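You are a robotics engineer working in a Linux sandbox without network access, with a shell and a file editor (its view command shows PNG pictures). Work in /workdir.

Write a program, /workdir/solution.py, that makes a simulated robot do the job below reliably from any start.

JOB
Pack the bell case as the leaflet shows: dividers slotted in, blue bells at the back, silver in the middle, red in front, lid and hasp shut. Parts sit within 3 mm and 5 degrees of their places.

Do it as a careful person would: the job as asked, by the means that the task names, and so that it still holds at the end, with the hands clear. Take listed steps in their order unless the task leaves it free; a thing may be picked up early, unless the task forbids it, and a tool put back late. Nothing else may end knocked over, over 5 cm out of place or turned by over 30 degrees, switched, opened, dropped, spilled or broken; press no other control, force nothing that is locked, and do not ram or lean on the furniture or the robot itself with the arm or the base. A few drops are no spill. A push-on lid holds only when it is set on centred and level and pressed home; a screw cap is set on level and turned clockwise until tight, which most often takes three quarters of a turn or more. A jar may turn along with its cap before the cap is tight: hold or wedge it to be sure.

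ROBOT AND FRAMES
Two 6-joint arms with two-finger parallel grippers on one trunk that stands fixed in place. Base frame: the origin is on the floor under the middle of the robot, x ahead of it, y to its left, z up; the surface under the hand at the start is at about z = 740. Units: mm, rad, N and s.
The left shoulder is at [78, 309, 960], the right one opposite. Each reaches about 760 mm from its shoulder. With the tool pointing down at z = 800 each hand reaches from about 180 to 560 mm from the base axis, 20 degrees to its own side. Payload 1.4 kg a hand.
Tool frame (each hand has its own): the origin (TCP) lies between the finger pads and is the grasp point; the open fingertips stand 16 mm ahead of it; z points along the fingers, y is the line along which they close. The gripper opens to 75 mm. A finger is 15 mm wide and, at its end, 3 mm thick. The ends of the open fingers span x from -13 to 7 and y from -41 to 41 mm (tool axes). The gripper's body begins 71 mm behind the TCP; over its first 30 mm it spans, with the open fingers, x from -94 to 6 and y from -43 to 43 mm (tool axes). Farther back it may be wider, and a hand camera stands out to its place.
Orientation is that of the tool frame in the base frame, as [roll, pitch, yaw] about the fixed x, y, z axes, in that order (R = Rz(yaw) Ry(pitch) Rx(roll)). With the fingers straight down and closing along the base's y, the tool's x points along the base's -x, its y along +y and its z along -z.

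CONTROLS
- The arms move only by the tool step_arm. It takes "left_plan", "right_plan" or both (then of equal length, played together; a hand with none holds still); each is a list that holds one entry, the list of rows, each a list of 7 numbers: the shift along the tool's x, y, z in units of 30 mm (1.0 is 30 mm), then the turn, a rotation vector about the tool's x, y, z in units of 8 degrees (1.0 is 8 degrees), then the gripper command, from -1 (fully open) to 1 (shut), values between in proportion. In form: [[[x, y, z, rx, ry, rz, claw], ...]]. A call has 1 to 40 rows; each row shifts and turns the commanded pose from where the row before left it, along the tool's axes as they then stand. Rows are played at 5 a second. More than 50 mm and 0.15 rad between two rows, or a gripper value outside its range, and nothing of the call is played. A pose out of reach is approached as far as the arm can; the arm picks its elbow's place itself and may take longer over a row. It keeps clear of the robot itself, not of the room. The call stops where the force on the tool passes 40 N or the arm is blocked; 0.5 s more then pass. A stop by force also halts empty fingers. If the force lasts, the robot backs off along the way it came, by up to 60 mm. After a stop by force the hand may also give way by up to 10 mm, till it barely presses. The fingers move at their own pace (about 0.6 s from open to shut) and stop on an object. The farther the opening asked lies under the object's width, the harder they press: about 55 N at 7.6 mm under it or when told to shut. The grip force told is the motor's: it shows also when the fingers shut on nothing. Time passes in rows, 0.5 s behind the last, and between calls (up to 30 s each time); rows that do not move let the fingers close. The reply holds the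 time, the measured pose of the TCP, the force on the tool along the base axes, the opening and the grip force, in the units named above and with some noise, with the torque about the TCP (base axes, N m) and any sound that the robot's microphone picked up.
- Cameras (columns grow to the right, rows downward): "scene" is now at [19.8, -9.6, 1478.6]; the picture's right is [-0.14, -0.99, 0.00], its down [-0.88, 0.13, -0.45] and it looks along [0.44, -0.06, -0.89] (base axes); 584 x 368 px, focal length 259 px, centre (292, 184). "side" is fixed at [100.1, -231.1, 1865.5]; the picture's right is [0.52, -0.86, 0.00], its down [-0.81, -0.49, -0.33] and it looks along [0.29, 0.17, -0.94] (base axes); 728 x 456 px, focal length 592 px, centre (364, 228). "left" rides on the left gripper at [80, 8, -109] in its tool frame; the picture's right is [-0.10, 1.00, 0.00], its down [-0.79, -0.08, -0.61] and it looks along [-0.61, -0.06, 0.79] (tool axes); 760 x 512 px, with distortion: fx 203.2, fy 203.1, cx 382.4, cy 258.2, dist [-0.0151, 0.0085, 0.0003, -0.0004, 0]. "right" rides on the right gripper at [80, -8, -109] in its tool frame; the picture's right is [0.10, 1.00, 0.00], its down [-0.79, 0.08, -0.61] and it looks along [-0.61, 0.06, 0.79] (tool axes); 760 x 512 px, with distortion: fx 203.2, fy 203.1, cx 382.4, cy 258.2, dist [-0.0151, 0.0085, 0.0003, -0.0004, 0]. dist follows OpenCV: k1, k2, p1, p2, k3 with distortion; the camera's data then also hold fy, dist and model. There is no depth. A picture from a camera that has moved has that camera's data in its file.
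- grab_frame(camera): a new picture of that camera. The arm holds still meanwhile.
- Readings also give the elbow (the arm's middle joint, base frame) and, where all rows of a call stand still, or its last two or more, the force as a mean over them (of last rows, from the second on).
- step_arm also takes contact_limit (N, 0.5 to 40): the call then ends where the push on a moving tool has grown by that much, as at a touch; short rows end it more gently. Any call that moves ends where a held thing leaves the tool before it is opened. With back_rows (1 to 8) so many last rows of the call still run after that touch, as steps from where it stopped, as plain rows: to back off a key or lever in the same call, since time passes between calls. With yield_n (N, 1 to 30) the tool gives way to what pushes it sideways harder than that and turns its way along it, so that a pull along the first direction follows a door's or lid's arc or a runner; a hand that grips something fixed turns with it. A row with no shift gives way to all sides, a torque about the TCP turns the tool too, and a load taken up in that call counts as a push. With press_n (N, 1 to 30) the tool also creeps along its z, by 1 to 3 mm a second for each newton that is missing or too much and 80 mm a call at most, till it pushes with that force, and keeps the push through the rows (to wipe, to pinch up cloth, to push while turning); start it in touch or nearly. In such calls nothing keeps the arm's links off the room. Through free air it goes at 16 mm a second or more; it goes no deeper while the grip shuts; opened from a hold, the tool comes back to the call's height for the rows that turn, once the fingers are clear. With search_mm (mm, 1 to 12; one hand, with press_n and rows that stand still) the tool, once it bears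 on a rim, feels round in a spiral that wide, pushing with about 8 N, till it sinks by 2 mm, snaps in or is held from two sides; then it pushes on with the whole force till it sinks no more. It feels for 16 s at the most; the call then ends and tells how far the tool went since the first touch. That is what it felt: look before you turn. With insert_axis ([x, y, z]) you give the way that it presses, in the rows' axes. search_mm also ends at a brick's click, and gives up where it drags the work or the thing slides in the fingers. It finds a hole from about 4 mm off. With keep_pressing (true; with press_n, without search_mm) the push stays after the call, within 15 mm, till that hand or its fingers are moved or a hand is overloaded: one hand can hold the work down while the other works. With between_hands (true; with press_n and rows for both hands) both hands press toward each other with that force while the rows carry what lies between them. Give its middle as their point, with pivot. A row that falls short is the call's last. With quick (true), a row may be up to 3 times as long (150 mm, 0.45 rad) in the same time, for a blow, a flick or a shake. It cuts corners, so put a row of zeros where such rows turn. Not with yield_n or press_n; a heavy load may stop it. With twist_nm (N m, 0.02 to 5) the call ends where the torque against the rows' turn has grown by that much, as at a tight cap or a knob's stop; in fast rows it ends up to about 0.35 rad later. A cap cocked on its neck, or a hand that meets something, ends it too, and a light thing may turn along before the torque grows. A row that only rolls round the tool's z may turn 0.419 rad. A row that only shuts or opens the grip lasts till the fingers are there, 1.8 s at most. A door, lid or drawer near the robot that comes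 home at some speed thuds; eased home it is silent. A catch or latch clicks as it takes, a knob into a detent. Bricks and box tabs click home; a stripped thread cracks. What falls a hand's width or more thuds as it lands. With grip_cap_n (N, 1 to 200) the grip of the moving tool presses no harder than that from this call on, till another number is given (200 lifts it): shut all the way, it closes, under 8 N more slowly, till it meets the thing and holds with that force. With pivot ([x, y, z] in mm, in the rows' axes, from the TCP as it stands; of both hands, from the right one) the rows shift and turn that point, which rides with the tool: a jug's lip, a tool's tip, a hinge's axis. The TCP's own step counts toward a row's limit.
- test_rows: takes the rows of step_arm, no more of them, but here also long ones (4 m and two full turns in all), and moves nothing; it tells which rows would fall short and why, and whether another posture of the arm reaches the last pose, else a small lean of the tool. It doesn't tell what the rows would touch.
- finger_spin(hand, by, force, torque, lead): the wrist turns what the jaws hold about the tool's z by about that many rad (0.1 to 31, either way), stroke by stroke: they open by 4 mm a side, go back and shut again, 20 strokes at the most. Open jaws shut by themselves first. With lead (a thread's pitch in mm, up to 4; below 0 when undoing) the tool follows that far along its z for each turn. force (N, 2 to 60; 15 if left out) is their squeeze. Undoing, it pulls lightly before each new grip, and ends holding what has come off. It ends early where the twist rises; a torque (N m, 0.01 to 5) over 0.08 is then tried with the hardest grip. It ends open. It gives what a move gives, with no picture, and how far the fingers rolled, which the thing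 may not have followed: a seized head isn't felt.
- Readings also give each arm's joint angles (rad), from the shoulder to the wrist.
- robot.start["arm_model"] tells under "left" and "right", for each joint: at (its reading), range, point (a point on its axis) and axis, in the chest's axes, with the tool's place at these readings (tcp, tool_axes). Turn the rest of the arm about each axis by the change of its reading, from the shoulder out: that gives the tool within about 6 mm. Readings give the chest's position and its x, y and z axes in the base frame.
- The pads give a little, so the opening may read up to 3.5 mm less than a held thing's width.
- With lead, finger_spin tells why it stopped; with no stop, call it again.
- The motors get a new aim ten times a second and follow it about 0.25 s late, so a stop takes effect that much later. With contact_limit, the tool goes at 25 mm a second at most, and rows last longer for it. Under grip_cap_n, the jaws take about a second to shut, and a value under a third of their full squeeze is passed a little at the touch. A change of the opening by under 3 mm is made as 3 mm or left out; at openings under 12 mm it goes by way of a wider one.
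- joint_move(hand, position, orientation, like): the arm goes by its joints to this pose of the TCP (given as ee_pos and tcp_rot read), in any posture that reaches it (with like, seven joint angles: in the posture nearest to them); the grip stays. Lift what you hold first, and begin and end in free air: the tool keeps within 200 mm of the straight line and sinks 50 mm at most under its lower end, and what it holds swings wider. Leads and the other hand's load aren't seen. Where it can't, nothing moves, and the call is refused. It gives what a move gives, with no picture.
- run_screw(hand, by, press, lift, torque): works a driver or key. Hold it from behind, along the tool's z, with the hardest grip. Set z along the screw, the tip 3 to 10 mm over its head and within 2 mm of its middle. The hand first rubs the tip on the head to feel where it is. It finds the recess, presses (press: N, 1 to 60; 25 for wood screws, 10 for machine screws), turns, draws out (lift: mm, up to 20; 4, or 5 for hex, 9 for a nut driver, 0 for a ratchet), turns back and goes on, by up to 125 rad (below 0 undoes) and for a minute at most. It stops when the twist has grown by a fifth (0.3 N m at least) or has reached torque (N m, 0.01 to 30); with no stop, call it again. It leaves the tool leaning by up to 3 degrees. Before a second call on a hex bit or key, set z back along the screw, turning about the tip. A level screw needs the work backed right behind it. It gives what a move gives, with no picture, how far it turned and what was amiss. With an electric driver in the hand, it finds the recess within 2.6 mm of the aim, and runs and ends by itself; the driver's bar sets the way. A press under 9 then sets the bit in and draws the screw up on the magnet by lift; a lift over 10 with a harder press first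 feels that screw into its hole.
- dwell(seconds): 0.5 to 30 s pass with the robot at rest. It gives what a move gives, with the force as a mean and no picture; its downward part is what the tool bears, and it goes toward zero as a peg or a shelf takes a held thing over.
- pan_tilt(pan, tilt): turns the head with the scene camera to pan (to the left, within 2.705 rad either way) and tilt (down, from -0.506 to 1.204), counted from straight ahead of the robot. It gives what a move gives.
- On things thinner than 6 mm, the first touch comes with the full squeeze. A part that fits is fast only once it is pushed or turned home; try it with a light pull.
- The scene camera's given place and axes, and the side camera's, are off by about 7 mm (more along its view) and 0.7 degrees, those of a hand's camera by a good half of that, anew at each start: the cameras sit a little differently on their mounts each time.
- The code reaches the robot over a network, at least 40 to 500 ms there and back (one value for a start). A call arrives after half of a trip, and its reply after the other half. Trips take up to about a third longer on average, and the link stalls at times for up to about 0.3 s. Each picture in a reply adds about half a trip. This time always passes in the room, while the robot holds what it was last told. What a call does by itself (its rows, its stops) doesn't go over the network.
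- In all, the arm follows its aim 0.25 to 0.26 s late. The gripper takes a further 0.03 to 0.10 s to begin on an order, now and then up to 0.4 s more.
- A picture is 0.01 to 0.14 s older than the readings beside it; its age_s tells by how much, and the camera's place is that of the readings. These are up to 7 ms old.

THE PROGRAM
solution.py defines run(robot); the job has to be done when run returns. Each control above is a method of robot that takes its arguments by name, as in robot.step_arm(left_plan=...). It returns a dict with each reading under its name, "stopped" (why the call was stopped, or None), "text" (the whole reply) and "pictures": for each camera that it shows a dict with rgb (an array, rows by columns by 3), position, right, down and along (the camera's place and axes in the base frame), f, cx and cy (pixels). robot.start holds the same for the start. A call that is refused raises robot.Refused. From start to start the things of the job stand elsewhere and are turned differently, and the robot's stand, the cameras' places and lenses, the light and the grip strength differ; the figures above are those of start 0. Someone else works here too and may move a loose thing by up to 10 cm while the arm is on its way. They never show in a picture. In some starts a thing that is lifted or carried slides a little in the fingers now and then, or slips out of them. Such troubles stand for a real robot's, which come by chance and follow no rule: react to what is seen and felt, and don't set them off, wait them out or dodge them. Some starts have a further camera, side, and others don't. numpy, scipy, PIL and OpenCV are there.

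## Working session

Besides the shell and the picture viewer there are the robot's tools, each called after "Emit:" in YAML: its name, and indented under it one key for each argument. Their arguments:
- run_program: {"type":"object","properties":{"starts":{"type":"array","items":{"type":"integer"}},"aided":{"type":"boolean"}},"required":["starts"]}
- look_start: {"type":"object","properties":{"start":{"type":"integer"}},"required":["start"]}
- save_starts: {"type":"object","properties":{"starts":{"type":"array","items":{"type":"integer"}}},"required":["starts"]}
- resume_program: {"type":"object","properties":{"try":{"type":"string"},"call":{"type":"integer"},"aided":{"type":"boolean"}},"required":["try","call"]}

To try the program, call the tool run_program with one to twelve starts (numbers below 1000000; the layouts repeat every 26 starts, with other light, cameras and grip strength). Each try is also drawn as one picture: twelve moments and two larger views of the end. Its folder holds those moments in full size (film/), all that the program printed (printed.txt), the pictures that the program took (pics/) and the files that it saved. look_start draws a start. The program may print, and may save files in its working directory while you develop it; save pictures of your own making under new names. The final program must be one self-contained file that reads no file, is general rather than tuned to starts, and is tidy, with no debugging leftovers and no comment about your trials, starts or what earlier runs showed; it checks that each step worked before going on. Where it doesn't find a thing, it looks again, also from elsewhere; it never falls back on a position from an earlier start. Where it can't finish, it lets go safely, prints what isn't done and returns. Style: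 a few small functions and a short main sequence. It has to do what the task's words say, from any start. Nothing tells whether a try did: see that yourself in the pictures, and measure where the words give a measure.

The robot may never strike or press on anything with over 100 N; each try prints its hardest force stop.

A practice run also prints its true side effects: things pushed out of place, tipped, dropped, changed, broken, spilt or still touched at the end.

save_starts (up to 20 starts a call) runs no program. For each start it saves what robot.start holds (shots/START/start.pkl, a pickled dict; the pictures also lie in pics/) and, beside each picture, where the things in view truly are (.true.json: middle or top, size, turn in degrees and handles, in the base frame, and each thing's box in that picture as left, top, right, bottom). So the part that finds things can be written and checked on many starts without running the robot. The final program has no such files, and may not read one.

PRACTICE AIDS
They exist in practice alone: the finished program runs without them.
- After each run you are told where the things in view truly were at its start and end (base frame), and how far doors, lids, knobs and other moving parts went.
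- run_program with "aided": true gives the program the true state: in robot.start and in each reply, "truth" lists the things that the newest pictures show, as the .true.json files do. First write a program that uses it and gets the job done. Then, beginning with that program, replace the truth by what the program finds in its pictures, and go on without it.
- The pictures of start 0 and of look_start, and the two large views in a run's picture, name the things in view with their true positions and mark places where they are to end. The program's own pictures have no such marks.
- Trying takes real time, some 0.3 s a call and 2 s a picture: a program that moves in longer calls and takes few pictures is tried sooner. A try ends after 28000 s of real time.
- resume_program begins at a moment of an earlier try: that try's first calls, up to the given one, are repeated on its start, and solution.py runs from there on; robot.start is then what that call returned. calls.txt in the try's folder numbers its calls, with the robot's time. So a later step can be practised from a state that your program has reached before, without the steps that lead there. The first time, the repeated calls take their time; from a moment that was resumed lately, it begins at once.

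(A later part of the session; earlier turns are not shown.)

Emit:
run_program:
  starts: [119,120,121,122,123,124,125,126,127,128]

```text
start 119: the program ran to its end; ended at 818 s after 444 calls; force stops 0; side effects: none; picture: runs/055_start119/film.png
truly, at the start (base frame, mm): bell case middle [426.0, 119.0, 768.0], turned -85.0 degrees; long divider middle [472.0, 400.0, 767.0], turned -100.0 degrees; short divider middle [393.0, 413.0, 767.0], turned -100.0 degrees; long divider middle [433.0, 407.0, 767.0], turned -100.0 degrees; short divider middle [354.0, 420.0, 767.0], turned -100.0 degrees; blue souvenir bell middle [456.0, -127.0, 788.0], turned 90.0 degrees; blue souvenir bell middle [306.0, -203.0, 788.0], turned 90.0 degrees; blue souvenir bell middle [380.0, -53.0, 788.0], turned 90.0 degrees; silver souvenir bell middle [305.0, -53.0, 788.0], turned 90.0 degrees; silver souvenir bell middle [456.0, -202.0, 788.0], turned 90.0 degrees; silver souvenir bell middle [381.0, -128.0, 788.0], turned 90.0 degrees; red souvenir bell middle [381.0, -203.0, 788.0], turned 90.0 degrees; red souvenir bell middle [455.0, -52.0, 788.0], turned 90.0 degrees; red souvenir bell middle [306.0, -128.0, 788.0], turned 90.0 degrees; brass hasp middle [560.0, 130.0, 991.0], turned to 80.0 degrees (shut 0.0, open 100.0); bell case lid middle [564.0, 130.0, 877.0], turned to 100.0 degrees (shut 0.0, open 100.0)
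truly, at the end (base frame, mm): bell case middle [427.0, 119.0, 768.0], turned -85.0 degrees; long divider middle [457.0, 121.0, 769.0], turned 95.0 degrees; short divider middle [433.0, 90.0, 769.0], turned -175.0 degrees; long divider middle [404.0, 117.0, 769.0], turned 95.0 degrees; short divider middle [428.0, 148.0, 769.0], turned -176.0 degrees; blue souvenir bell middle [486.0, 66.0, 790.0], turned 130.0 degrees; blue souvenir bell middle [478.0, 182.0, 790.0], turned 143.0 degrees; blue souvenir bell middle [482.0, 123.0, 790.0], turned 130.0 degrees; silver souvenir bell middle [430.0, 119.0, 790.0], turned 71.0 degrees; silver souvenir bell middle [435.0, 61.0, 790.0], turned 106.0 degrees; silver souvenir bell middle [427.0, 177.0, 790.0], turned 106.0 degrees; red souvenir bell middle [377.0, 115.0, 790.0], turned 111.0 degrees; red souvenir bell middle [383.0, 57.0, 790.0], turned 120.0 degrees; red souvenir bell middle [373.0, 173.0, 790.0], turned 70.0 degrees; divider tray middle [408.0, 411.0, 753.0], turned -100.0 degrees; souvenir bell tray middle [381.0, -128.0, 747.0], turned -90.0 degrees
truly, parts that move: brass hasp turns from 0 (shut) to 100 (open) degrees: 80 at the start, -0 to 80.1 on the way, -0 at the end; bell case lid turns from 0 (shut) to 100 (open) degrees: 100 at the start, -0 to 100 on the way, -0 at the end

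start 120: the program ran to its end; ended at 761 s after 473 calls; force stops 0; side effects: none; picture: runs/055_start120/film.png
truly, at the start (base frame, mm): bell case middle [455.0, 61.0, 768.0], turned -67.0 degrees; long divider middle [466.0, 355.0, 767.0], turned -73.0 degrees; short divider middle [390.0, 331.0, 767.0], turned -73.0 degrees; long divider middle [428.0, 343.0, 767.0], turned -73.0 degrees; short divider middle [352.0, 319.0, 767.0], turned -73.0 degrees; blue souvenir bell middle [460.0, -240.0, 788.0], turned 90.0 degrees; blue souvenir bell middle [310.0, -315.0, 788.0], turned 90.0 degrees; blue souvenir bell middle [385.0, -165.0, 788.0], turned 90.0 degrees; silver souvenir bell middle [310.0, -165.0, 788.0], turned 90.0 degrees; silver souvenir bell middle [460.0, -315.0, 788.0], turned 90.0 degrees; silver souvenir bell middle [385.0, -240.0, 788.0], turned 90.0 degrees; red souvenir bell middle [384.0, -324.0, 788.0], turned 93.0 degrees; red souvenir bell middle [460.0, -165.0, 788.0], turned 90.0 degrees; red souvenir bell middle [310.0, -240.0, 788.0], turned 90.0 degrees; souvenir bell tray middle [385.0, -240.0, 747.0], turned -90.0 degrees; brass hasp middle [578.0, 114.0, 991.0], turned to 80.0 degrees (shut 0.0, open 100.0)
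truly, at the end (base frame, mm): bell case middle [455.0, 61.0, 768.0], turned -67.0 degrees; long divider middle [435.0, 52.0, 769.0], turned -67.0 degrees; short divider middle [471.0, 35.0, 769.0], turned 23.0 degrees; long divider middle [483.0, 73.0, 769.0], turned -67.0 degrees; short divider middle [447.0, 89.0, 769.0], turned 23.0 degrees; blue souvenir bell middle [531.0, 29.0, 790.0], turned 54.0 degrees; blue souvenir bell middle [508.0, 84.0, 790.0], turned 77.0 degrees; blue souvenir bell middle [484.0, 137.0, 790.0], turned 147.0 degrees; silver souvenir bell middle [459.0, 62.0, 790.0], turned 99.0 degrees; silver souvenir bell middle [437.0, 115.0, 790.0], turned 136.0 degrees; silver souvenir bell middle [482.0, 8.0, 790.0], turned 124.0 degrees; red souvenir bell middle [388.0, 94.0, 790.0], turned 115.0 degrees; red souvenir bell middle [435.0, -13.0, 790.0], turned 125.0 degrees; red souvenir bell middle [412.0, 41.0, 790.0], turned 134.0 degrees; divider tray middle [411.0, 338.0, 753.0], turned -73.0 degrees; souvenir bell tray middle [385.0, -240.0, 747.0], turned -90.0 degrees
truly, parts that move: brass hasp turns from 0 (shut) to 100 (open) degrees: 80 at the start, -0 to 80 on the way, -0 at the end; bell case lid turns from 0 (shut) to 100 (open) degrees: 100 at the start, -0 to 100 on the way, -0 at the end

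start 121: the program ran to its end; ended at 808 s after 474 calls; force stops 0; side effects: none; picture: runs/055_start121/film.png
truly, at the start (base frame, mm): bell case middle [447.0, 153.0, 768.0], turned -90.0 degrees; long divider middle [508.0, 424.0, 767.0], turned -78.0 degrees; short divider middle [430.0, 407.0, 767.0], turned -78.0 degrees; long divider middle [469.0, 416.0, 767.0], turned -78.0 degrees; short divider middle [391.0, 399.0, 767.0], turned -78.0 degrees; blue souvenir bell middle [519.0, -141.0, 788.0], turned 87.0 degrees; blue souvenir bell middle [366.0, -209.0, 788.0], turned 87.0 degrees; blue souvenir bell middle [447.0, -63.0, 788.0], turned 87.0 degrees; silver souvenir bell middle [372.0, -59.0, 788.0], turned 87.0 degrees; silver souvenir bell middle [516.0, -216.0, 788.0], turned 87.0 degrees; silver souvenir bell middle [444.0, -137.0, 788.0], turned 87.0 degrees; red souvenir bell middle [441.0, -212.0, 788.0], turned 87.0 degrees; red souvenir bell middle [522.0, -66.0, 788.0], turned 87.0 degrees; red souvenir bell middle [369.0, -134.0, 788.0], turned 87.0 degrees; brass hasp middle [582.0, 154.0, 991.0], turned to 80.0 degrees (shut 0.0, open 100.0); bell case lid middle [585.0, 154.0, 877.0], turned to 100.0 degrees (shut 0.0, open 100.0)
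truly, at the end (base frame, mm): bell case middle [448.0, 153.0, 768.0], turned -90.0 degrees; long divider middle [478.0, 154.0, 769.0], turned 90.0 degrees; short divider middle [452.0, 124.0, 769.0], turned -180.0 degrees; long divider middle [426.0, 153.0, 769.0], turned 90.0 degrees; short divider middle [452.0, 182.0, 769.0], turned 180.0 degrees; blue souvenir bell middle [505.0, 95.0, 790.0], turned 159.0 degrees; blue souvenir bell middle [503.0, 154.0, 790.0], turned 135.0 degrees; blue souvenir bell middle [504.0, 213.0, 790.0], turned 111.0 degrees; silver souvenir bell middle [451.0, 213.0, 790.0], turned 100.0 degrees; silver souvenir bell middle [451.0, 94.0, 790.0], turned 112.0 degrees; silver souvenir bell middle [453.0, 153.0, 790.0], turned 100.0 degrees; red souvenir bell middle [400.0, 153.0, 790.0], turned 123.0 degrees; red souvenir bell middle [400.0, 95.0, 790.0], turned 112.0 degrees; red souvenir bell middle [399.0, 212.0, 790.0], turned 100.0 degrees; divider tray middle [449.0, 411.0, 753.0], turned -78.0 degrees; brass hasp middle [363.0, 153.0, 783.0], turned to -0.0 degrees (shut 0.0, open 100.0)
truly, parts that move: brass hasp turns from 0 (shut) to 100 (open) degrees: 80 at the start, -0 to 80.1 on the way, -0 at the end; bell case lid turns from 0 (shut) to 100 (open) degrees: 100 at the start, -0 to 100 on the way, -0 at the end

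start 122: the program ran to its end; ended at 934 s after 516 calls; force stops 0; side effects: none; picture: runs/055_start122/film.png
truly, at the start (base frame, mm): bell case middle [476.0, 93.0, 768.0], turned -77.0 degrees; long divider middle [518.0, 415.0, 767.0], turned -76.0 degrees; short divider middle [441.0, 395.0, 767.0], turned -76.0 degrees; long divider middle [480.0, 405.0, 767.0], turned -76.0 degrees; short divider middle [402.0, 386.0, 767.0], turned -76.0 degrees; blue souvenir bell middle [509.0, -185.0, 788.0], turned 88.0 degrees; blue souvenir bell middle [357.0, -255.0, 788.0], turned 88.0 degrees; blue souvenir bell middle [437.0, -108.0, 788.0], turned 88.0 degrees; silver souvenir bell middle [362.0, -105.0, 788.0], turned 88.0 degrees; silver souvenir bell middle [507.0, -260.0, 788.0], turned 88.0 degrees; silver souvenir bell middle [434.0, -183.0, 788.0], turned 88.0 degrees; red souvenir bell middle [432.0, -257.0, 788.0], turned 88.0 degrees; red souvenir bell middle [512.0, -110.0, 788.0], turned 88.0 degrees; red souvenir bell middle [359.0, -180.0, 788.0], turned 88.0 degrees; brass hasp middle [607.0, 122.0, 991.0], turned to 80.0 degrees (shut 0.0, open 100.0); bell case lid middle [611.0, 123.0, 877.0], turned to 100.0 degrees (shut 0.0, open 100.0)
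truly, at the end (base frame, mm): bell case middle [476.0, 93.0, 768.0], turned -78.0 degrees; long divider middle [454.0, 88.0, 769.0], turned 103.0 degrees; short divider middle [487.0, 65.0, 769.0], turned -168.0 degrees; long divider middle [506.0, 99.0, 769.0], turned -77.0 degrees; short divider middle [473.0, 122.0, 769.0], turned -168.0 degrees; blue souvenir bell middle [530.0, 105.0, 790.0], turned 160.0 degrees; blue souvenir bell middle [544.0, 49.0, 790.0], turned 112.0 degrees; blue souvenir bell middle [518.0, 162.0, 790.0], turned 137.0 degrees; silver souvenir bell middle [467.0, 152.0, 790.0], turned 124.0 degrees; silver souvenir bell middle [493.0, 36.0, 790.0], turned 136.0 degrees; silver souvenir bell middle [481.0, 93.0, 790.0], turned 100.0 degrees; red souvenir bell middle [430.0, 82.0, 790.0], turned 137.0 degrees; red souvenir bell middle [417.0, 139.0, 790.0], turned 123.0 degrees; red souvenir bell middle [442.0, 26.0, 790.0], turned 118.0 degrees; divider tray middle [460.0, 400.0, 753.0], turned -76.0 degrees; souvenir bell tray middle [434.0, -183.0, 747.0], turned -92.0 degrees
truly, parts that move: brass hasp turns from 0 (shut) to 100 (open) degrees: 80 at the start, -0 to 80.3 on the way, 0 at the end; bell case lid turns from 0 (shut) to 100 (open) degrees: 100 at the start, -0 to 100 on the way, -0 at the end

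start 123: the program ran to its end; ended at 950 s after 563 calls; force stops 0; side effects: none; picture: runs/055_start123/film.png
truly, at the start (base frame, mm): bell case middle [458.0, 163.0, 768.0], turned -94.0 degrees; long divider middle [521.0, 392.0, 767.0], turned -85.0 degrees; short divider middle [441.0, 385.0, 767.0], turned -85.0 degrees; long divider middle [481.0, 388.0, 767.0], turned -85.0 degrees; short divider middle [402.0, 382.0, 767.0], turned -85.0 degrees; blue souvenir bell middle [521.0, -124.0, 788.0], turned 173.0 degrees; blue souvenir bell middle [360.0, -215.0, 788.0], turned 90.0 degrees; blue souvenir bell middle [435.0, -65.0, 788.0], turned 90.0 degrees; silver souvenir bell middle [360.0, -65.0, 788.0], turned 90.0 degrees; silver souvenir bell middle [510.0, -215.0, 788.0], turned 90.0 degrees; silver souvenir bell middle [435.0, -140.0, 788.0], turned 90.0 degrees; red souvenir bell middle [448.0, -223.0, 788.0], turned -28.0 degrees; red souvenir bell middle [510.0, -65.0, 788.0], turned 90.0 degrees; red souvenir bell middle [360.0, -140.0, 788.0], turned 90.0 degrees; brass hasp middle [592.0, 154.0, 991.0], turned to 80.0 degrees (shut 0.0, open 100.0); bell case lid middle [596.0, 154.0, 877.0], turned to 100.0 degrees (shut 0.0, open 100.0)
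truly, at the end (base frame, mm): bell case middle [458.0, 163.0, 768.0], turned -94.0 degrees; long divider middle [488.0, 161.0, 769.0], turned 86.0 degrees; short divider middle [460.0, 134.0, 769.0], turned 176.0 degrees; long divider middle [436.0, 166.0, 769.0], turned 86.0 degrees; short divider middle [464.0, 192.0, 769.0], turned 176.0 degrees; blue souvenir bell middle [510.0, 102.0, 790.0], turned -133.0 degrees; blue souvenir bell middle [513.0, 161.0, 790.0], turned 134.0 degrees; blue souvenir bell middle [518.0, 218.0, 790.0], turned 123.0 degrees; silver souvenir bell middle [465.0, 222.0, 790.0], turned 112.0 degrees; silver souvenir bell middle [459.0, 104.0, 790.0], turned 98.0 degrees; silver souvenir bell middle [462.0, 164.0, 790.0], turned 122.0 degrees; red souvenir bell middle [411.0, 168.0, 790.0], turned 27.0 degrees; red souvenir bell middle [407.0, 109.0, 790.0], turned 109.0 degrees; red souvenir bell middle [414.0, 226.0, 790.0], turned 158.0 degrees; divider tray middle [461.0, 387.0, 753.0], turned -85.0 degrees; brass hasp middle [374.0, 170.0, 783.0], turned to -0.0 degrees (shut 0.0, open 100.0)
truly, parts that move: brass hasp turns from 0 (shut) to 100 (open) degrees: 80 at the start, -0 to 81.2 on the way, -0 at the end; bell case lid turns from 0 (shut) to 100 (open) degrees: 100 at the start, -0 to 100 on the way, -0 at the end

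start 124: the program ran to its end; ended at 787 s after 524 calls; force stops 0; side effects: none; picture: runs/055_start124/film.png
truly, at the start (base frame, mm): bell case middle [408.0, -9.0, 768.0], turned -110.0 degrees; long divider middle [472.0, 270.0, 767.0], turned -83.0 degrees; short divider middle [392.0, 261.0, 767.0], turned -83.0 degrees; long divider middle [432.0, 266.0, 767.0], turned -83.0 degrees; short divider middle [353.0, 256.0, 767.0], turned -83.0 degrees; blue souvenir bell middle [460.0, -290.0, 788.0], turned 90.0 degrees; blue souvenir bell middle [310.0, -365.0, 788.0], turned 90.0 degrees; blue souvenir bell middle [385.0, -215.0, 788.0], turned 90.0 degrees; silver souvenir bell middle [310.0, -215.0, 788.0], turned 90.0 degrees; silver souvenir bell middle [460.0, -365.0, 788.0], turned 90.0 degrees; silver souvenir bell middle [385.0, -290.0, 788.0], turned 90.0 degrees; red souvenir bell middle [385.0, -365.0, 788.0], turned 90.0 degrees; red souvenir bell middle [460.0, -215.0, 788.0], turned 90.0 degrees; red souvenir bell middle [310.0, -290.0, 788.0], turned 90.0 degrees; brass hasp middle [534.0, -55.0, 991.0], turned to 80.0 degrees (shut 0.0, open 100.0); souvenir bell tray middle [385.0, -290.0, 747.0], turned -90.0 degrees
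truly, at the end (base frame, mm): bell case middle [408.0, -10.0, 768.0], turned -110.0 degrees; long divider middle [387.0, -2.0, 769.0], turned -110.0 degrees; short divider middle [402.0, -39.0, 769.0], turned -20.0 degrees; long divider middle [437.0, -20.0, 769.0], turned -110.0 degrees; short divider middle [421.0, 16.0, 769.0], turned -20.0 degrees; blue souvenir bell middle [461.0, -30.0, 790.0], turned 143.0 degrees; blue souvenir bell middle [441.0, -84.0, 790.0], turned 131.0 degrees; blue souvenir bell middle [482.0, 27.0, 790.0], turned 70.0 degrees; silver souvenir bell middle [412.0, -11.0, 790.0], turned 96.0 degrees; silver souvenir bell middle [392.0, -66.0, 790.0], turned 109.0 degrees; silver souvenir bell middle [432.0, 45.0, 790.0], turned 140.0 degrees; red souvenir bell middle [382.0, 63.0, 790.0], turned 145.0 degrees; red souvenir bell middle [343.0, -48.0, 790.0], turned 108.0 degrees; red souvenir bell middle [363.0, 6.0, 790.0], turned 108.0 degrees; divider tray middle [413.0, 263.0, 753.0], turned -83.0 degrees; souvenir bell tray middle [385.0, -290.0, 747.0], turned -90.0 degrees
truly, parts that move: brass hasp turns from 0 (shut) to 100 (open) degrees: 80 at the start, -0 to 80.1 on the way, 0 at the end; bell case lid turns from 0 (shut) to 100 (open) degrees: 100 at the start, -0 to 100 on the way, -0 at the end

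start 125: the program ran to its end; ended at 919 s after 485 calls; force stops 0; side effects: none; picture: runs/055_start125/film.png
truly, at the start (base frame, mm): bell case middle [348.0, 119.0, 768.0], turned -89.0 degrees; long divider middle [410.0, 402.0, 767.0], turned -85.0 degrees; short divider middle [330.0, 395.0, 767.0], turned -85.0 degrees; long divider middle [370.0, 399.0, 767.0], turned -85.0 degrees; short divider middle [291.0, 392.0, 767.0], turned -85.0 degrees; blue souvenir bell middle [420.0, -168.0, 788.0], turned 91.0 degrees; blue souvenir bell middle [271.0, -246.0, 788.0], turned 91.0 degrees; blue souvenir bell middle [343.0, -95.0, 788.0], turned 91.0 degrees; silver souvenir bell middle [268.0, -96.0, 788.0], turned 91.0 degrees; silver souvenir bell middle [421.0, -243.0, 788.0], turned 91.0 degrees; silver souvenir bell middle [345.0, -170.0, 788.0], turned 91.0 degrees; red souvenir bell middle [346.0, -245.0, 788.0], turned 91.0 degrees; red souvenir bell middle [418.0, -93.0, 788.0], turned 91.0 degrees; red souvenir bell middle [270.0, -171.0, 788.0], turned 91.0 degrees; brass hasp middle [482.0, 121.0, 991.0], turned to 80.0 degrees (shut 0.0, open 100.0); bell case lid middle [486.0, 121.0, 877.0], turned to 100.0 degrees (shut 0.0, open 100.0)
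truly, at the end (base frame, mm): bell case middle [349.0, 119.0, 768.0], turned -89.0 degrees; long divider middle [379.0, 119.0, 769.0], turned 91.0 degrees; short divider middle [353.0, 89.0, 769.0], turned -179.0 degrees; long divider middle [326.0, 118.0, 769.0], turned 91.0 degrees; short divider middle [352.0, 148.0, 769.0], turned -179.0 degrees; blue souvenir bell middle [406.0, 60.0, 790.0], turned 30.0 degrees; blue souvenir bell middle [405.0, 120.0, 790.0], turned 32.0 degrees; blue souvenir bell middle [403.0, 179.0, 790.0], turned 141.0 degrees; silver souvenir bell middle [353.0, 118.0, 790.0], turned 54.0 degrees; silver souvenir bell middle [355.0, 60.0, 790.0], turned 116.0 degrees; silver souvenir bell middle [352.0, 178.0, 790.0], turned 142.0 degrees; red souvenir bell middle [299.0, 176.0, 790.0], turned 141.0 degrees; red souvenir bell middle [301.0, 60.0, 790.0], turned 141.0 degrees; red souvenir bell middle [301.0, 117.0, 790.0], turned 57.0 degrees; divider tray middle [350.0, 397.0, 753.0], turned -85.0 degrees; bell case lid middle [352.0, 119.0, 828.0], turned to -0.0 degrees (shut 0.0, open 100.0)
truly, parts that move: brass hasp turns from 0 (shut) to 100 (open) degrees: 80 at the start, -0 to 80.1 on the way, -0 at the end; bell case lid turns from 0 (shut) to 100 (open) degrees: 100 at the start, -0 to 100 on the way, -0 at the end

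start 126: the program ran to its end; ended at 837 s after 465 calls; force stops 0; side effects: none; picture: runs/055_start126/film.png
truly, at the start (base frame, mm): bell case middle [412.0, -24.0, 768.0], turned -93.0 degrees; long divider middle [456.0, 249.0, 767.0], turned -89.0 degrees; short divider middle [376.0, 248.0, 767.0], turned -89.0 degrees; long divider middle [416.0, 248.0, 767.0], turned -89.0 degrees; short divider middle [336.0, 248.0, 767.0], turned -89.0 degrees; blue souvenir bell middle [460.0, -290.0, 788.0], turned 90.0 degrees; blue souvenir bell middle [310.0, -365.0, 788.0], turned 90.0 degrees; blue souvenir bell middle [385.0, -215.0, 788.0], turned 90.0 degrees; silver souvenir bell middle [310.0, -215.0, 788.0], turned 90.0 degrees; silver souvenir bell middle [460.0, -365.0, 788.0], turned 90.0 degrees; silver souvenir bell middle [385.0, -290.0, 788.0], turned 90.0 degrees; red souvenir bell middle [385.0, -365.0, 788.0], turned 90.0 degrees; red souvenir bell middle [460.0, -215.0, 788.0], turned 90.0 degrees; red souvenir bell middle [310.0, -290.0, 788.0], turned 90.0 degrees; souvenir bell tray middle [385.0, -290.0, 747.0], turned -90.0 degrees; brass hasp middle [546.0, -30.0, 991.0], turned to 80.0 degrees (shut 0.0, open 100.0)
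truly, at the end (base frame, mm): bell case middle [413.0, -24.0, 768.0], turned -93.0 degrees; long divider middle [443.0, -25.0, 769.0], turned -93.0 degrees; short divider middle [415.0, -54.0, 769.0], turned -3.0 degrees; long divider middle [390.0, -23.0, 769.0], turned -93.0 degrees; short divider middle [417.0, 5.0, 769.0], turned -3.0 degrees; blue souvenir bell middle [467.0, -86.0, 790.0], turned 159.0 degrees; blue souvenir bell middle [471.0, 31.0, 790.0], turned 159.0 degrees; blue souvenir bell middle [468.0, -26.0, 790.0], turned 87.0 degrees; silver souvenir bell middle [418.0, -24.0, 790.0], turned 64.0 degrees; silver souvenir bell middle [414.0, -83.0, 790.0], turned 135.0 degrees; silver souvenir bell middle [418.0, 35.0, 790.0], turned 63.0 degrees; red souvenir bell middle [361.0, -80.0, 790.0], turned 110.0 degrees; red souvenir bell middle [365.0, -22.0, 790.0], turned 171.0 degrees; souvenir bell tray middle [385.0, -290.0, 747.0], turned -90.0 degrees; divider tray middle [396.0, 248.0, 753.0], turned -89.0 degrees; bell case leaflet middle [635.0, -334.0, 873.0], turned -93.0 degrees
truly, parts that move: brass hasp turns from 0 (shut) to 100 (open) degrees: 80 at the start, -0 to 80.1 on the way, 0 at the end; bell case lid turns from 0 (shut) to 100 (open) degrees: 100 at the start, -0 to 100 on the way, -0 at the end

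start 127: the program ran to its end; ended at 938 s after 523 calls; force stops 0; side effects: none; picture: runs/055_start127/film.png
truly, at the start (base frame, mm): bell case middle [403.0, 73.0, 768.0], turned -79.0 degrees; long divider middle [422.0, 407.0, 767.0], turned -82.0 degrees; short divider middle [343.0, 396.0, 767.0], turned -82.0 degrees; long divider middle [382.0, 402.0, 767.0], turned -82.0 degrees; short divider middle [303.0, 390.0, 767.0], turned -82.0 degrees; blue souvenir bell middle [416.0, -193.0, 788.0], turned 90.0 degrees; blue souvenir bell middle [266.0, -267.0, 788.0], turned 90.0 degrees; blue souvenir bell middle [342.0, -117.0, 788.0], turned 90.0 degrees; silver souvenir bell middle [267.0, -117.0, 788.0], turned 90.0 degrees; silver souvenir bell middle [433.0, -287.0, 788.0], turned -29.0 degrees; silver souvenir bell middle [341.0, -192.0, 788.0], turned 90.0 degrees; red souvenir bell middle [341.0, -267.0, 788.0], turned 90.0 degrees; red souvenir bell middle [417.0, -118.0, 788.0], turned 90.0 degrees; red souvenir bell middle [266.0, -192.0, 788.0], turned 90.0 degrees; brass hasp middle [534.0, 99.0, 991.0], turned to 80.0 degrees (shut 0.0, open 100.0); souvenir bell tray middle [341.0, -193.0, 747.0], turned -90.0 degrees
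truly, at the end (base frame, mm): bell case middle [403.0, 73.0, 768.0], turned -79.0 degrees; long divider middle [432.0, 79.0, 769.0], turned 101.0 degrees; short divider middle [412.0, 45.0, 769.0], turned -169.0 degrees; long divider middle [381.0, 69.0, 769.0], turned 101.0 degrees; blue souvenir bell middle [468.0, 27.0, 790.0], turned 111.0 degrees; blue souvenir bell middle [447.0, 141.0, 790.0], turned 28.0 degrees; silver souvenir bell middle [420.0, 17.0, 790.0], turned -8.0 degrees; silver souvenir bell middle [395.0, 132.0, 790.0], turned 98.0 degrees; red souvenir bell middle [343.0, 121.0, 790.0], turned 151.0 degrees; red souvenir bell middle [367.0, 7.0, 790.0], turned 124.0 degrees; red souvenir bell middle [356.0, 64.0, 790.0], turned 64.0 degrees; divider tray middle [363.0, 399.0, 753.0], turned -82.0 degrees; souvenir bell tray middle [341.0, -193.0, 747.0], turned -90.0 degrees; bell case leaflet middle [616.0, -278.0, 873.0], turned -90.0 degrees
truly, parts that move: brass hasp turns from 0 (shut) to 100 (open) degrees: 80 at the start, -0 to 100 on the way, -0 at the end; bell case lid turns from 0 (shut) to 100 (open) degrees: 100 at the start, -0 to 100 on the way, -0 at the end

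start 128: the program ran to its end; ended at 804 s after 455 calls; force stops 0; side effects: none; picture: runs/055_start128/film.png
truly, at the start (base frame, mm): bell case middle [396.0, 193.0, 768.0], turned -114.0 degrees; long divider middle [422.0, 440.0, 767.0], turned -103.0 degrees; short divider middle [344.0, 458.0, 767.0], turned -103.0 degrees; long divider middle [383.0, 449.0, 767.0], turned -103.0 degrees; short divider middle [305.0, 467.0, 767.0], turned -103.0 degrees; blue souvenir bell middle [421.0, -75.0, 788.0], turned 91.0 degrees; blue souvenir bell middle [272.0, -153.0, 788.0], turned 91.0 degrees; blue souvenir bell middle [344.0, -2.0, 788.0], turned 91.0 degrees; silver souvenir bell middle [269.0, -3.0, 788.0], turned 91.0 degrees; silver souvenir bell middle [422.0, -150.0, 788.0], turned 91.0 degrees; silver souvenir bell middle [346.0, -77.0, 788.0], turned 91.0 degrees; red souvenir bell middle [347.0, -152.0, 788.0], turned 91.0 degrees; red souvenir bell middle [419.0, 0.0, 788.0], turned 91.0 degrees; red souvenir bell middle [271.0, -78.0, 788.0], turned 91.0 degrees; brass hasp middle [519.0, 139.0, 991.0], turned to 80.0 degrees (shut 0.0, open 100.0); bell case lid middle [523.0, 137.0, 877.0], turned to 100.0 degrees (shut 0.0, open 100.0)
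truly, at the end (base frame, mm): bell case middle [396.0, 193.0, 768.0], turned -114.0 degrees; long divider middle [424.0, 181.0, 769.0], turned -114.0 degrees; short divider middle [388.0, 164.0, 769.0], turned 156.0 degrees; long divider middle [375.0, 201.0, 769.0], turned -114.0 degrees; short divider middle [411.0, 218.0, 769.0], turned 156.0 degrees; blue souvenir bell middle [447.0, 171.0, 790.0], turned 128.0 degrees; blue souvenir bell middle [425.0, 117.0, 790.0], turned 79.0 degrees; blue souvenir bell middle [470.0, 224.0, 790.0], turned 128.0 degrees; silver souvenir bell middle [376.0, 138.0, 790.0], turned 69.0 degrees; silver souvenir bell middle [400.0, 190.0, 790.0], turned 128.0 degrees; silver souvenir bell middle [423.0, 245.0, 790.0], turned 92.0 degrees; red souvenir bell middle [375.0, 266.0, 790.0], turned 92.0 degrees; red souvenir bell middle [328.0, 159.0, 790.0], turned 140.0 degrees; red souvenir bell middle [351.0, 212.0, 790.0], turned 68.0 degrees; divider tray middle [360.0, 454.0, 753.0], turned -103.0 degrees; brass hasp middle [318.0, 227.0, 783.0], turned to 1.5 degrees (shut 0.0, open 100.0)
truly, parts that move: brass hasp turns from 0 (shut) to 100 (open) degrees: 80 at the start, 1.3 to 80.1 on the way, 1.5 at the end; bell case lid turns from 0 (shut) to 100 (open) degrees: 100 at the start, -0 to 100 on the way, -0 at the end
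```

```bash
cd /workdir && for s in 119 120 121 122 123 124 125 126 127 128; do echo "== $s"; cat runs/055_start$s/printed.txt; grep -i -E "thud|sound|click|stopp" runs/055_start$s/calls.txt | head -8; done; ls runs/055_start127 runs/055_start127/film; ls runs/055_start127/pics | tail -8; echo; head -50 ev3.py; echo ------; head -60 chk.py
```

```text
== 119
== 120
== 121
== 122
== 123
== 124
== 125
== 126
== 127
== 128
runs/055_start127:
calls.txt
film
film.png
pics
printed.txt
solution.py

runs/055_start127/film:
00_0s.png
01_41s.png
02_65s.png
03_107s.png
04_164s.png
05_210s.png
06_300s.png
07_375s.png
08_521s.png
09_725s.png
10_804s.png
11_938s.png
553_left.json
553_left.png
566_left.json
566_left.png
569_left.json
569_left.png
572_left.json
572_left.png

"""per placed bell (heading frame): belief at last hover, truth then, truth after opening, truth after lift, measured"""
import sys,dev,numpy as np,importlib.util,io,contextlib,glob,ev,pickle
np.set_printoptions(precision=1,suppress=True,linewidth=200,floatmode='fixed',sign=' ')
rows=[]
for d in sum([sorted(glob.glob(a)) for a in sys.argv[1:]],[]):
    sp=importlib.util.spec_from_file_location('sol',d+'/solution.py'); S=importlib.util.module_from_spec(sp); sp.loader.exec_module(S)
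    R=dev.Replay(d); R._last={'text':'','left_force':0,'right_force':0}; T=[]; cur={}
    oi=S.Table.__init__
    def ni(s,r): oi(s,r); T.append(s)
    S.Table.__init__=ni
    def true(n,place):
        tr=R.L[n][2]['truth']; C=ev.casepose(tr)
        q=[(S.apply(S.inv(C@place),t['centre'])-(0,0,42),t['tilt']) for t in tr if t['name'].endswith('souvenir bell')]
        return min(q,key=lambda v:np.hypot(*v[0][:2]))
    def note(*w):
        tb=T[0]
        if w[0]=='grip': cur.clear(); cur['pending']=1
        if w[0]=='travel' and cur.get('pending'):
            arm=tb.left if tb.left.load else tb.right
            if arm.load: cur['prior']=arm.load.local.copy()
            cur['pending']=0
        if w[0]=='hover':
            arm=tb.left if tb.left.load else tb.right; p=arm.load
            if p.is_bell and p.bound[0] is tb.case:
                H=S.inv(tb.case.pose)@arm.pose; h=np.degrees(np.arctan2(H[1,2],H[0,2]))
                B=S.inv(tb.case.pose@p.bound[1])@p.pose
                cur.update(corr=S.untwist(S.inv(cur['prior'])@p.local),n=R.n,arm=arm.name,h=h,tilt=np.degrees(np.arccos(-H[2,2])),place=p.bound[1],foot=B[:3,3],mid=S.apply(B,(0,0,42))-(0,0,42))
        if w[0]=='put' and 'n' in cur:
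            Q=S.flat(0,0,-cur['h'])[:3,:3]; n=cur['n']
            try:
                t0,t1,t2=(true(i,cur['place']) for i in (n,n+1,R.n))
                rows.append((d[-8:],n,cur['arm'][0],w[1][0],'%4.0f %2.0f'%(cur['h'],cur['tilt']),Q@cur['foot'],Q@cur['mid'],Q@t0[0],t0[1],Q@t1[0],Q@t2[0],Q@w[2][:3],cur['corr'],cur['place'][:2,3]))
            except Exception as e: pass
            cur.clear()
    S.note=note
    try:
        with contextlib.redirect_stdout(io.StringIO()): (getattr(S,'_run',None) or S.run)(R)
    except Exception as e: print(e)
print('run n arm kind heading tilt | belief foot | belief mid | true mid, tilt | opened | lifted | measured')
for r in rows: print(*r)
A=lambda i: np.array([r[i] for r in rows])
for name,v in (('true-belief',A(7)-A(6)),('opened-foot',A(9)-A(5)),('opened-held',A(9)-A(7)),('lifted-opened',A(10)-A(9)),('meas-true',A(11)-A(10)),('true',A(10))): print(name,v.mean(0),v.std(0))

pickle.dump(rows,open('ev3_%s.pkl'%sys.argv[1].split('/')[-1].replace('*',''),'wb'))
------
"""bell errors from the end truth: rows 'start | case x y yaw | divider x y ... | b x y ... | s ... | r ...'"""
import sys,numpy as np
for line in open(sys.argv[1]):
    n,c,d,*bells=[np.array(p.split(),float) for p in line.split('|')]
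    a=np.radians(c[2]+90); R=np.array([[np.cos(a),-np.sin(a)],[np.sin(a),np.cos(a)]]); d=d.reshape(-1,2)
    mid=c[:2]+R@(3.9,0)
    slots=np.array([(26.25,0),(-26.25,0),(0,29.25),(0,-29.25)])@R.T
    de=np.array([min((q-mid-slots),key=np.linalg.norm) for q in d]); mid2=mid+de.sum(0)/(len(de)+1)
    errs=[min(np.linalg.norm(q-mid2-R@(x,y)) for y in(-58.5,0,58.5)) for x,b in zip((52.5,0,-52.5),bells) for q in b.reshape(-1,2)]
    print(int(n[0]),'dividers %d max %.1f'%(len(d),np.linalg.norm(de,axis=1).max()),'bells %d max %.1f'%(len(errs),max(errs)),np.round(errs,1))
```

View /workdir/runs/055_start127/film.png

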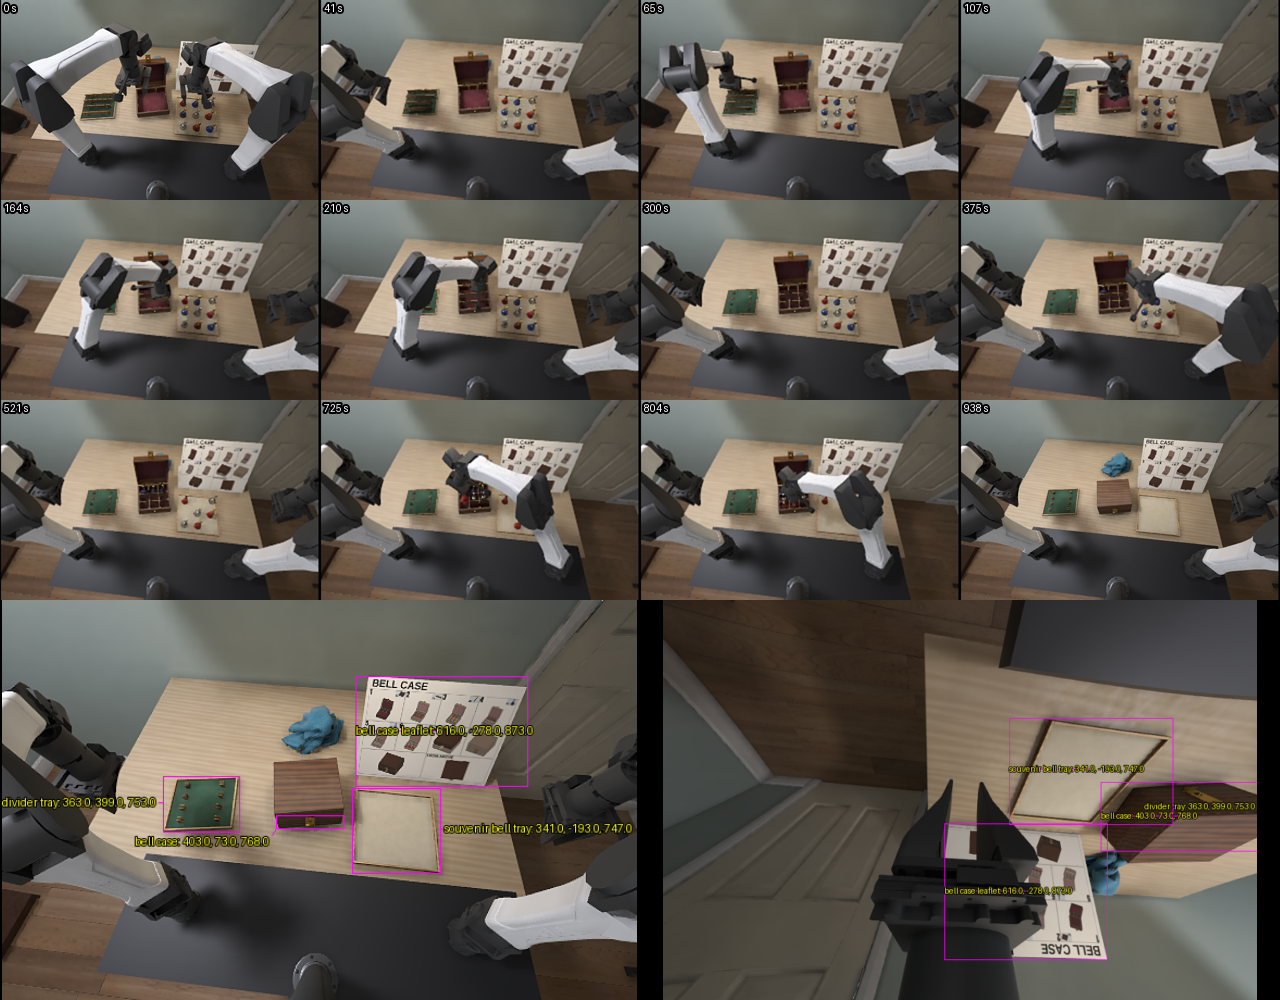

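```bash
cd /workdir && ls -lt *.py *.sh *.md | head -20
```

```text
-rw-r--r-- 1 agent agent 69129 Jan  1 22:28 solution.py
-rw-r--r-- 1 agent agent  1398 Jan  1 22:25 t39.py
-rw-r--r-- 1 agent agent   385 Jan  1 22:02 t38.py
-rw-r--r-- 1 agent agent 69129 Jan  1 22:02 final_B.py
-rw-r--r-- 1 agent agent 70925 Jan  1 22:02 core.py
-rw-r--r-- 1 agent agent   771 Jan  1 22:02 e3.py
-rw-r--r-- 1 agent agent  1866 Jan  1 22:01 t37.py
-rw-r--r-- 1 agent agent  1346 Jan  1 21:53 t36.py
-rw-r--r-- 1 agent agent   629 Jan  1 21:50 t35.py
-rw-r--r-- 1 agent agent  2037 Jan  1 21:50 t34.py
-rw-r--r-- 1 agent agent   809 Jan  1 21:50 chk.py
-rw-r--r-- 1 agent agent  1955 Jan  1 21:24 e2.py
-rw-r--r-- 1 agent agent   495 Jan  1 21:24 t33.py
-rw-r--r-- 1 agent agent  1234 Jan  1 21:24 lint.py
-rw-r--r-- 1 agent agent   266 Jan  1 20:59 x_setback.py
-rw-r--r-- 1 agent agent   696 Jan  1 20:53 t32.py
-rw-r--r-- 1 agent agent  2829 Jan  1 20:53 e1.py
-rw-r--r-- 1 agent agent  1548 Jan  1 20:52 t31.py
-rw-r--r-- 1 agent agent   857 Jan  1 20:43 t30.py
```

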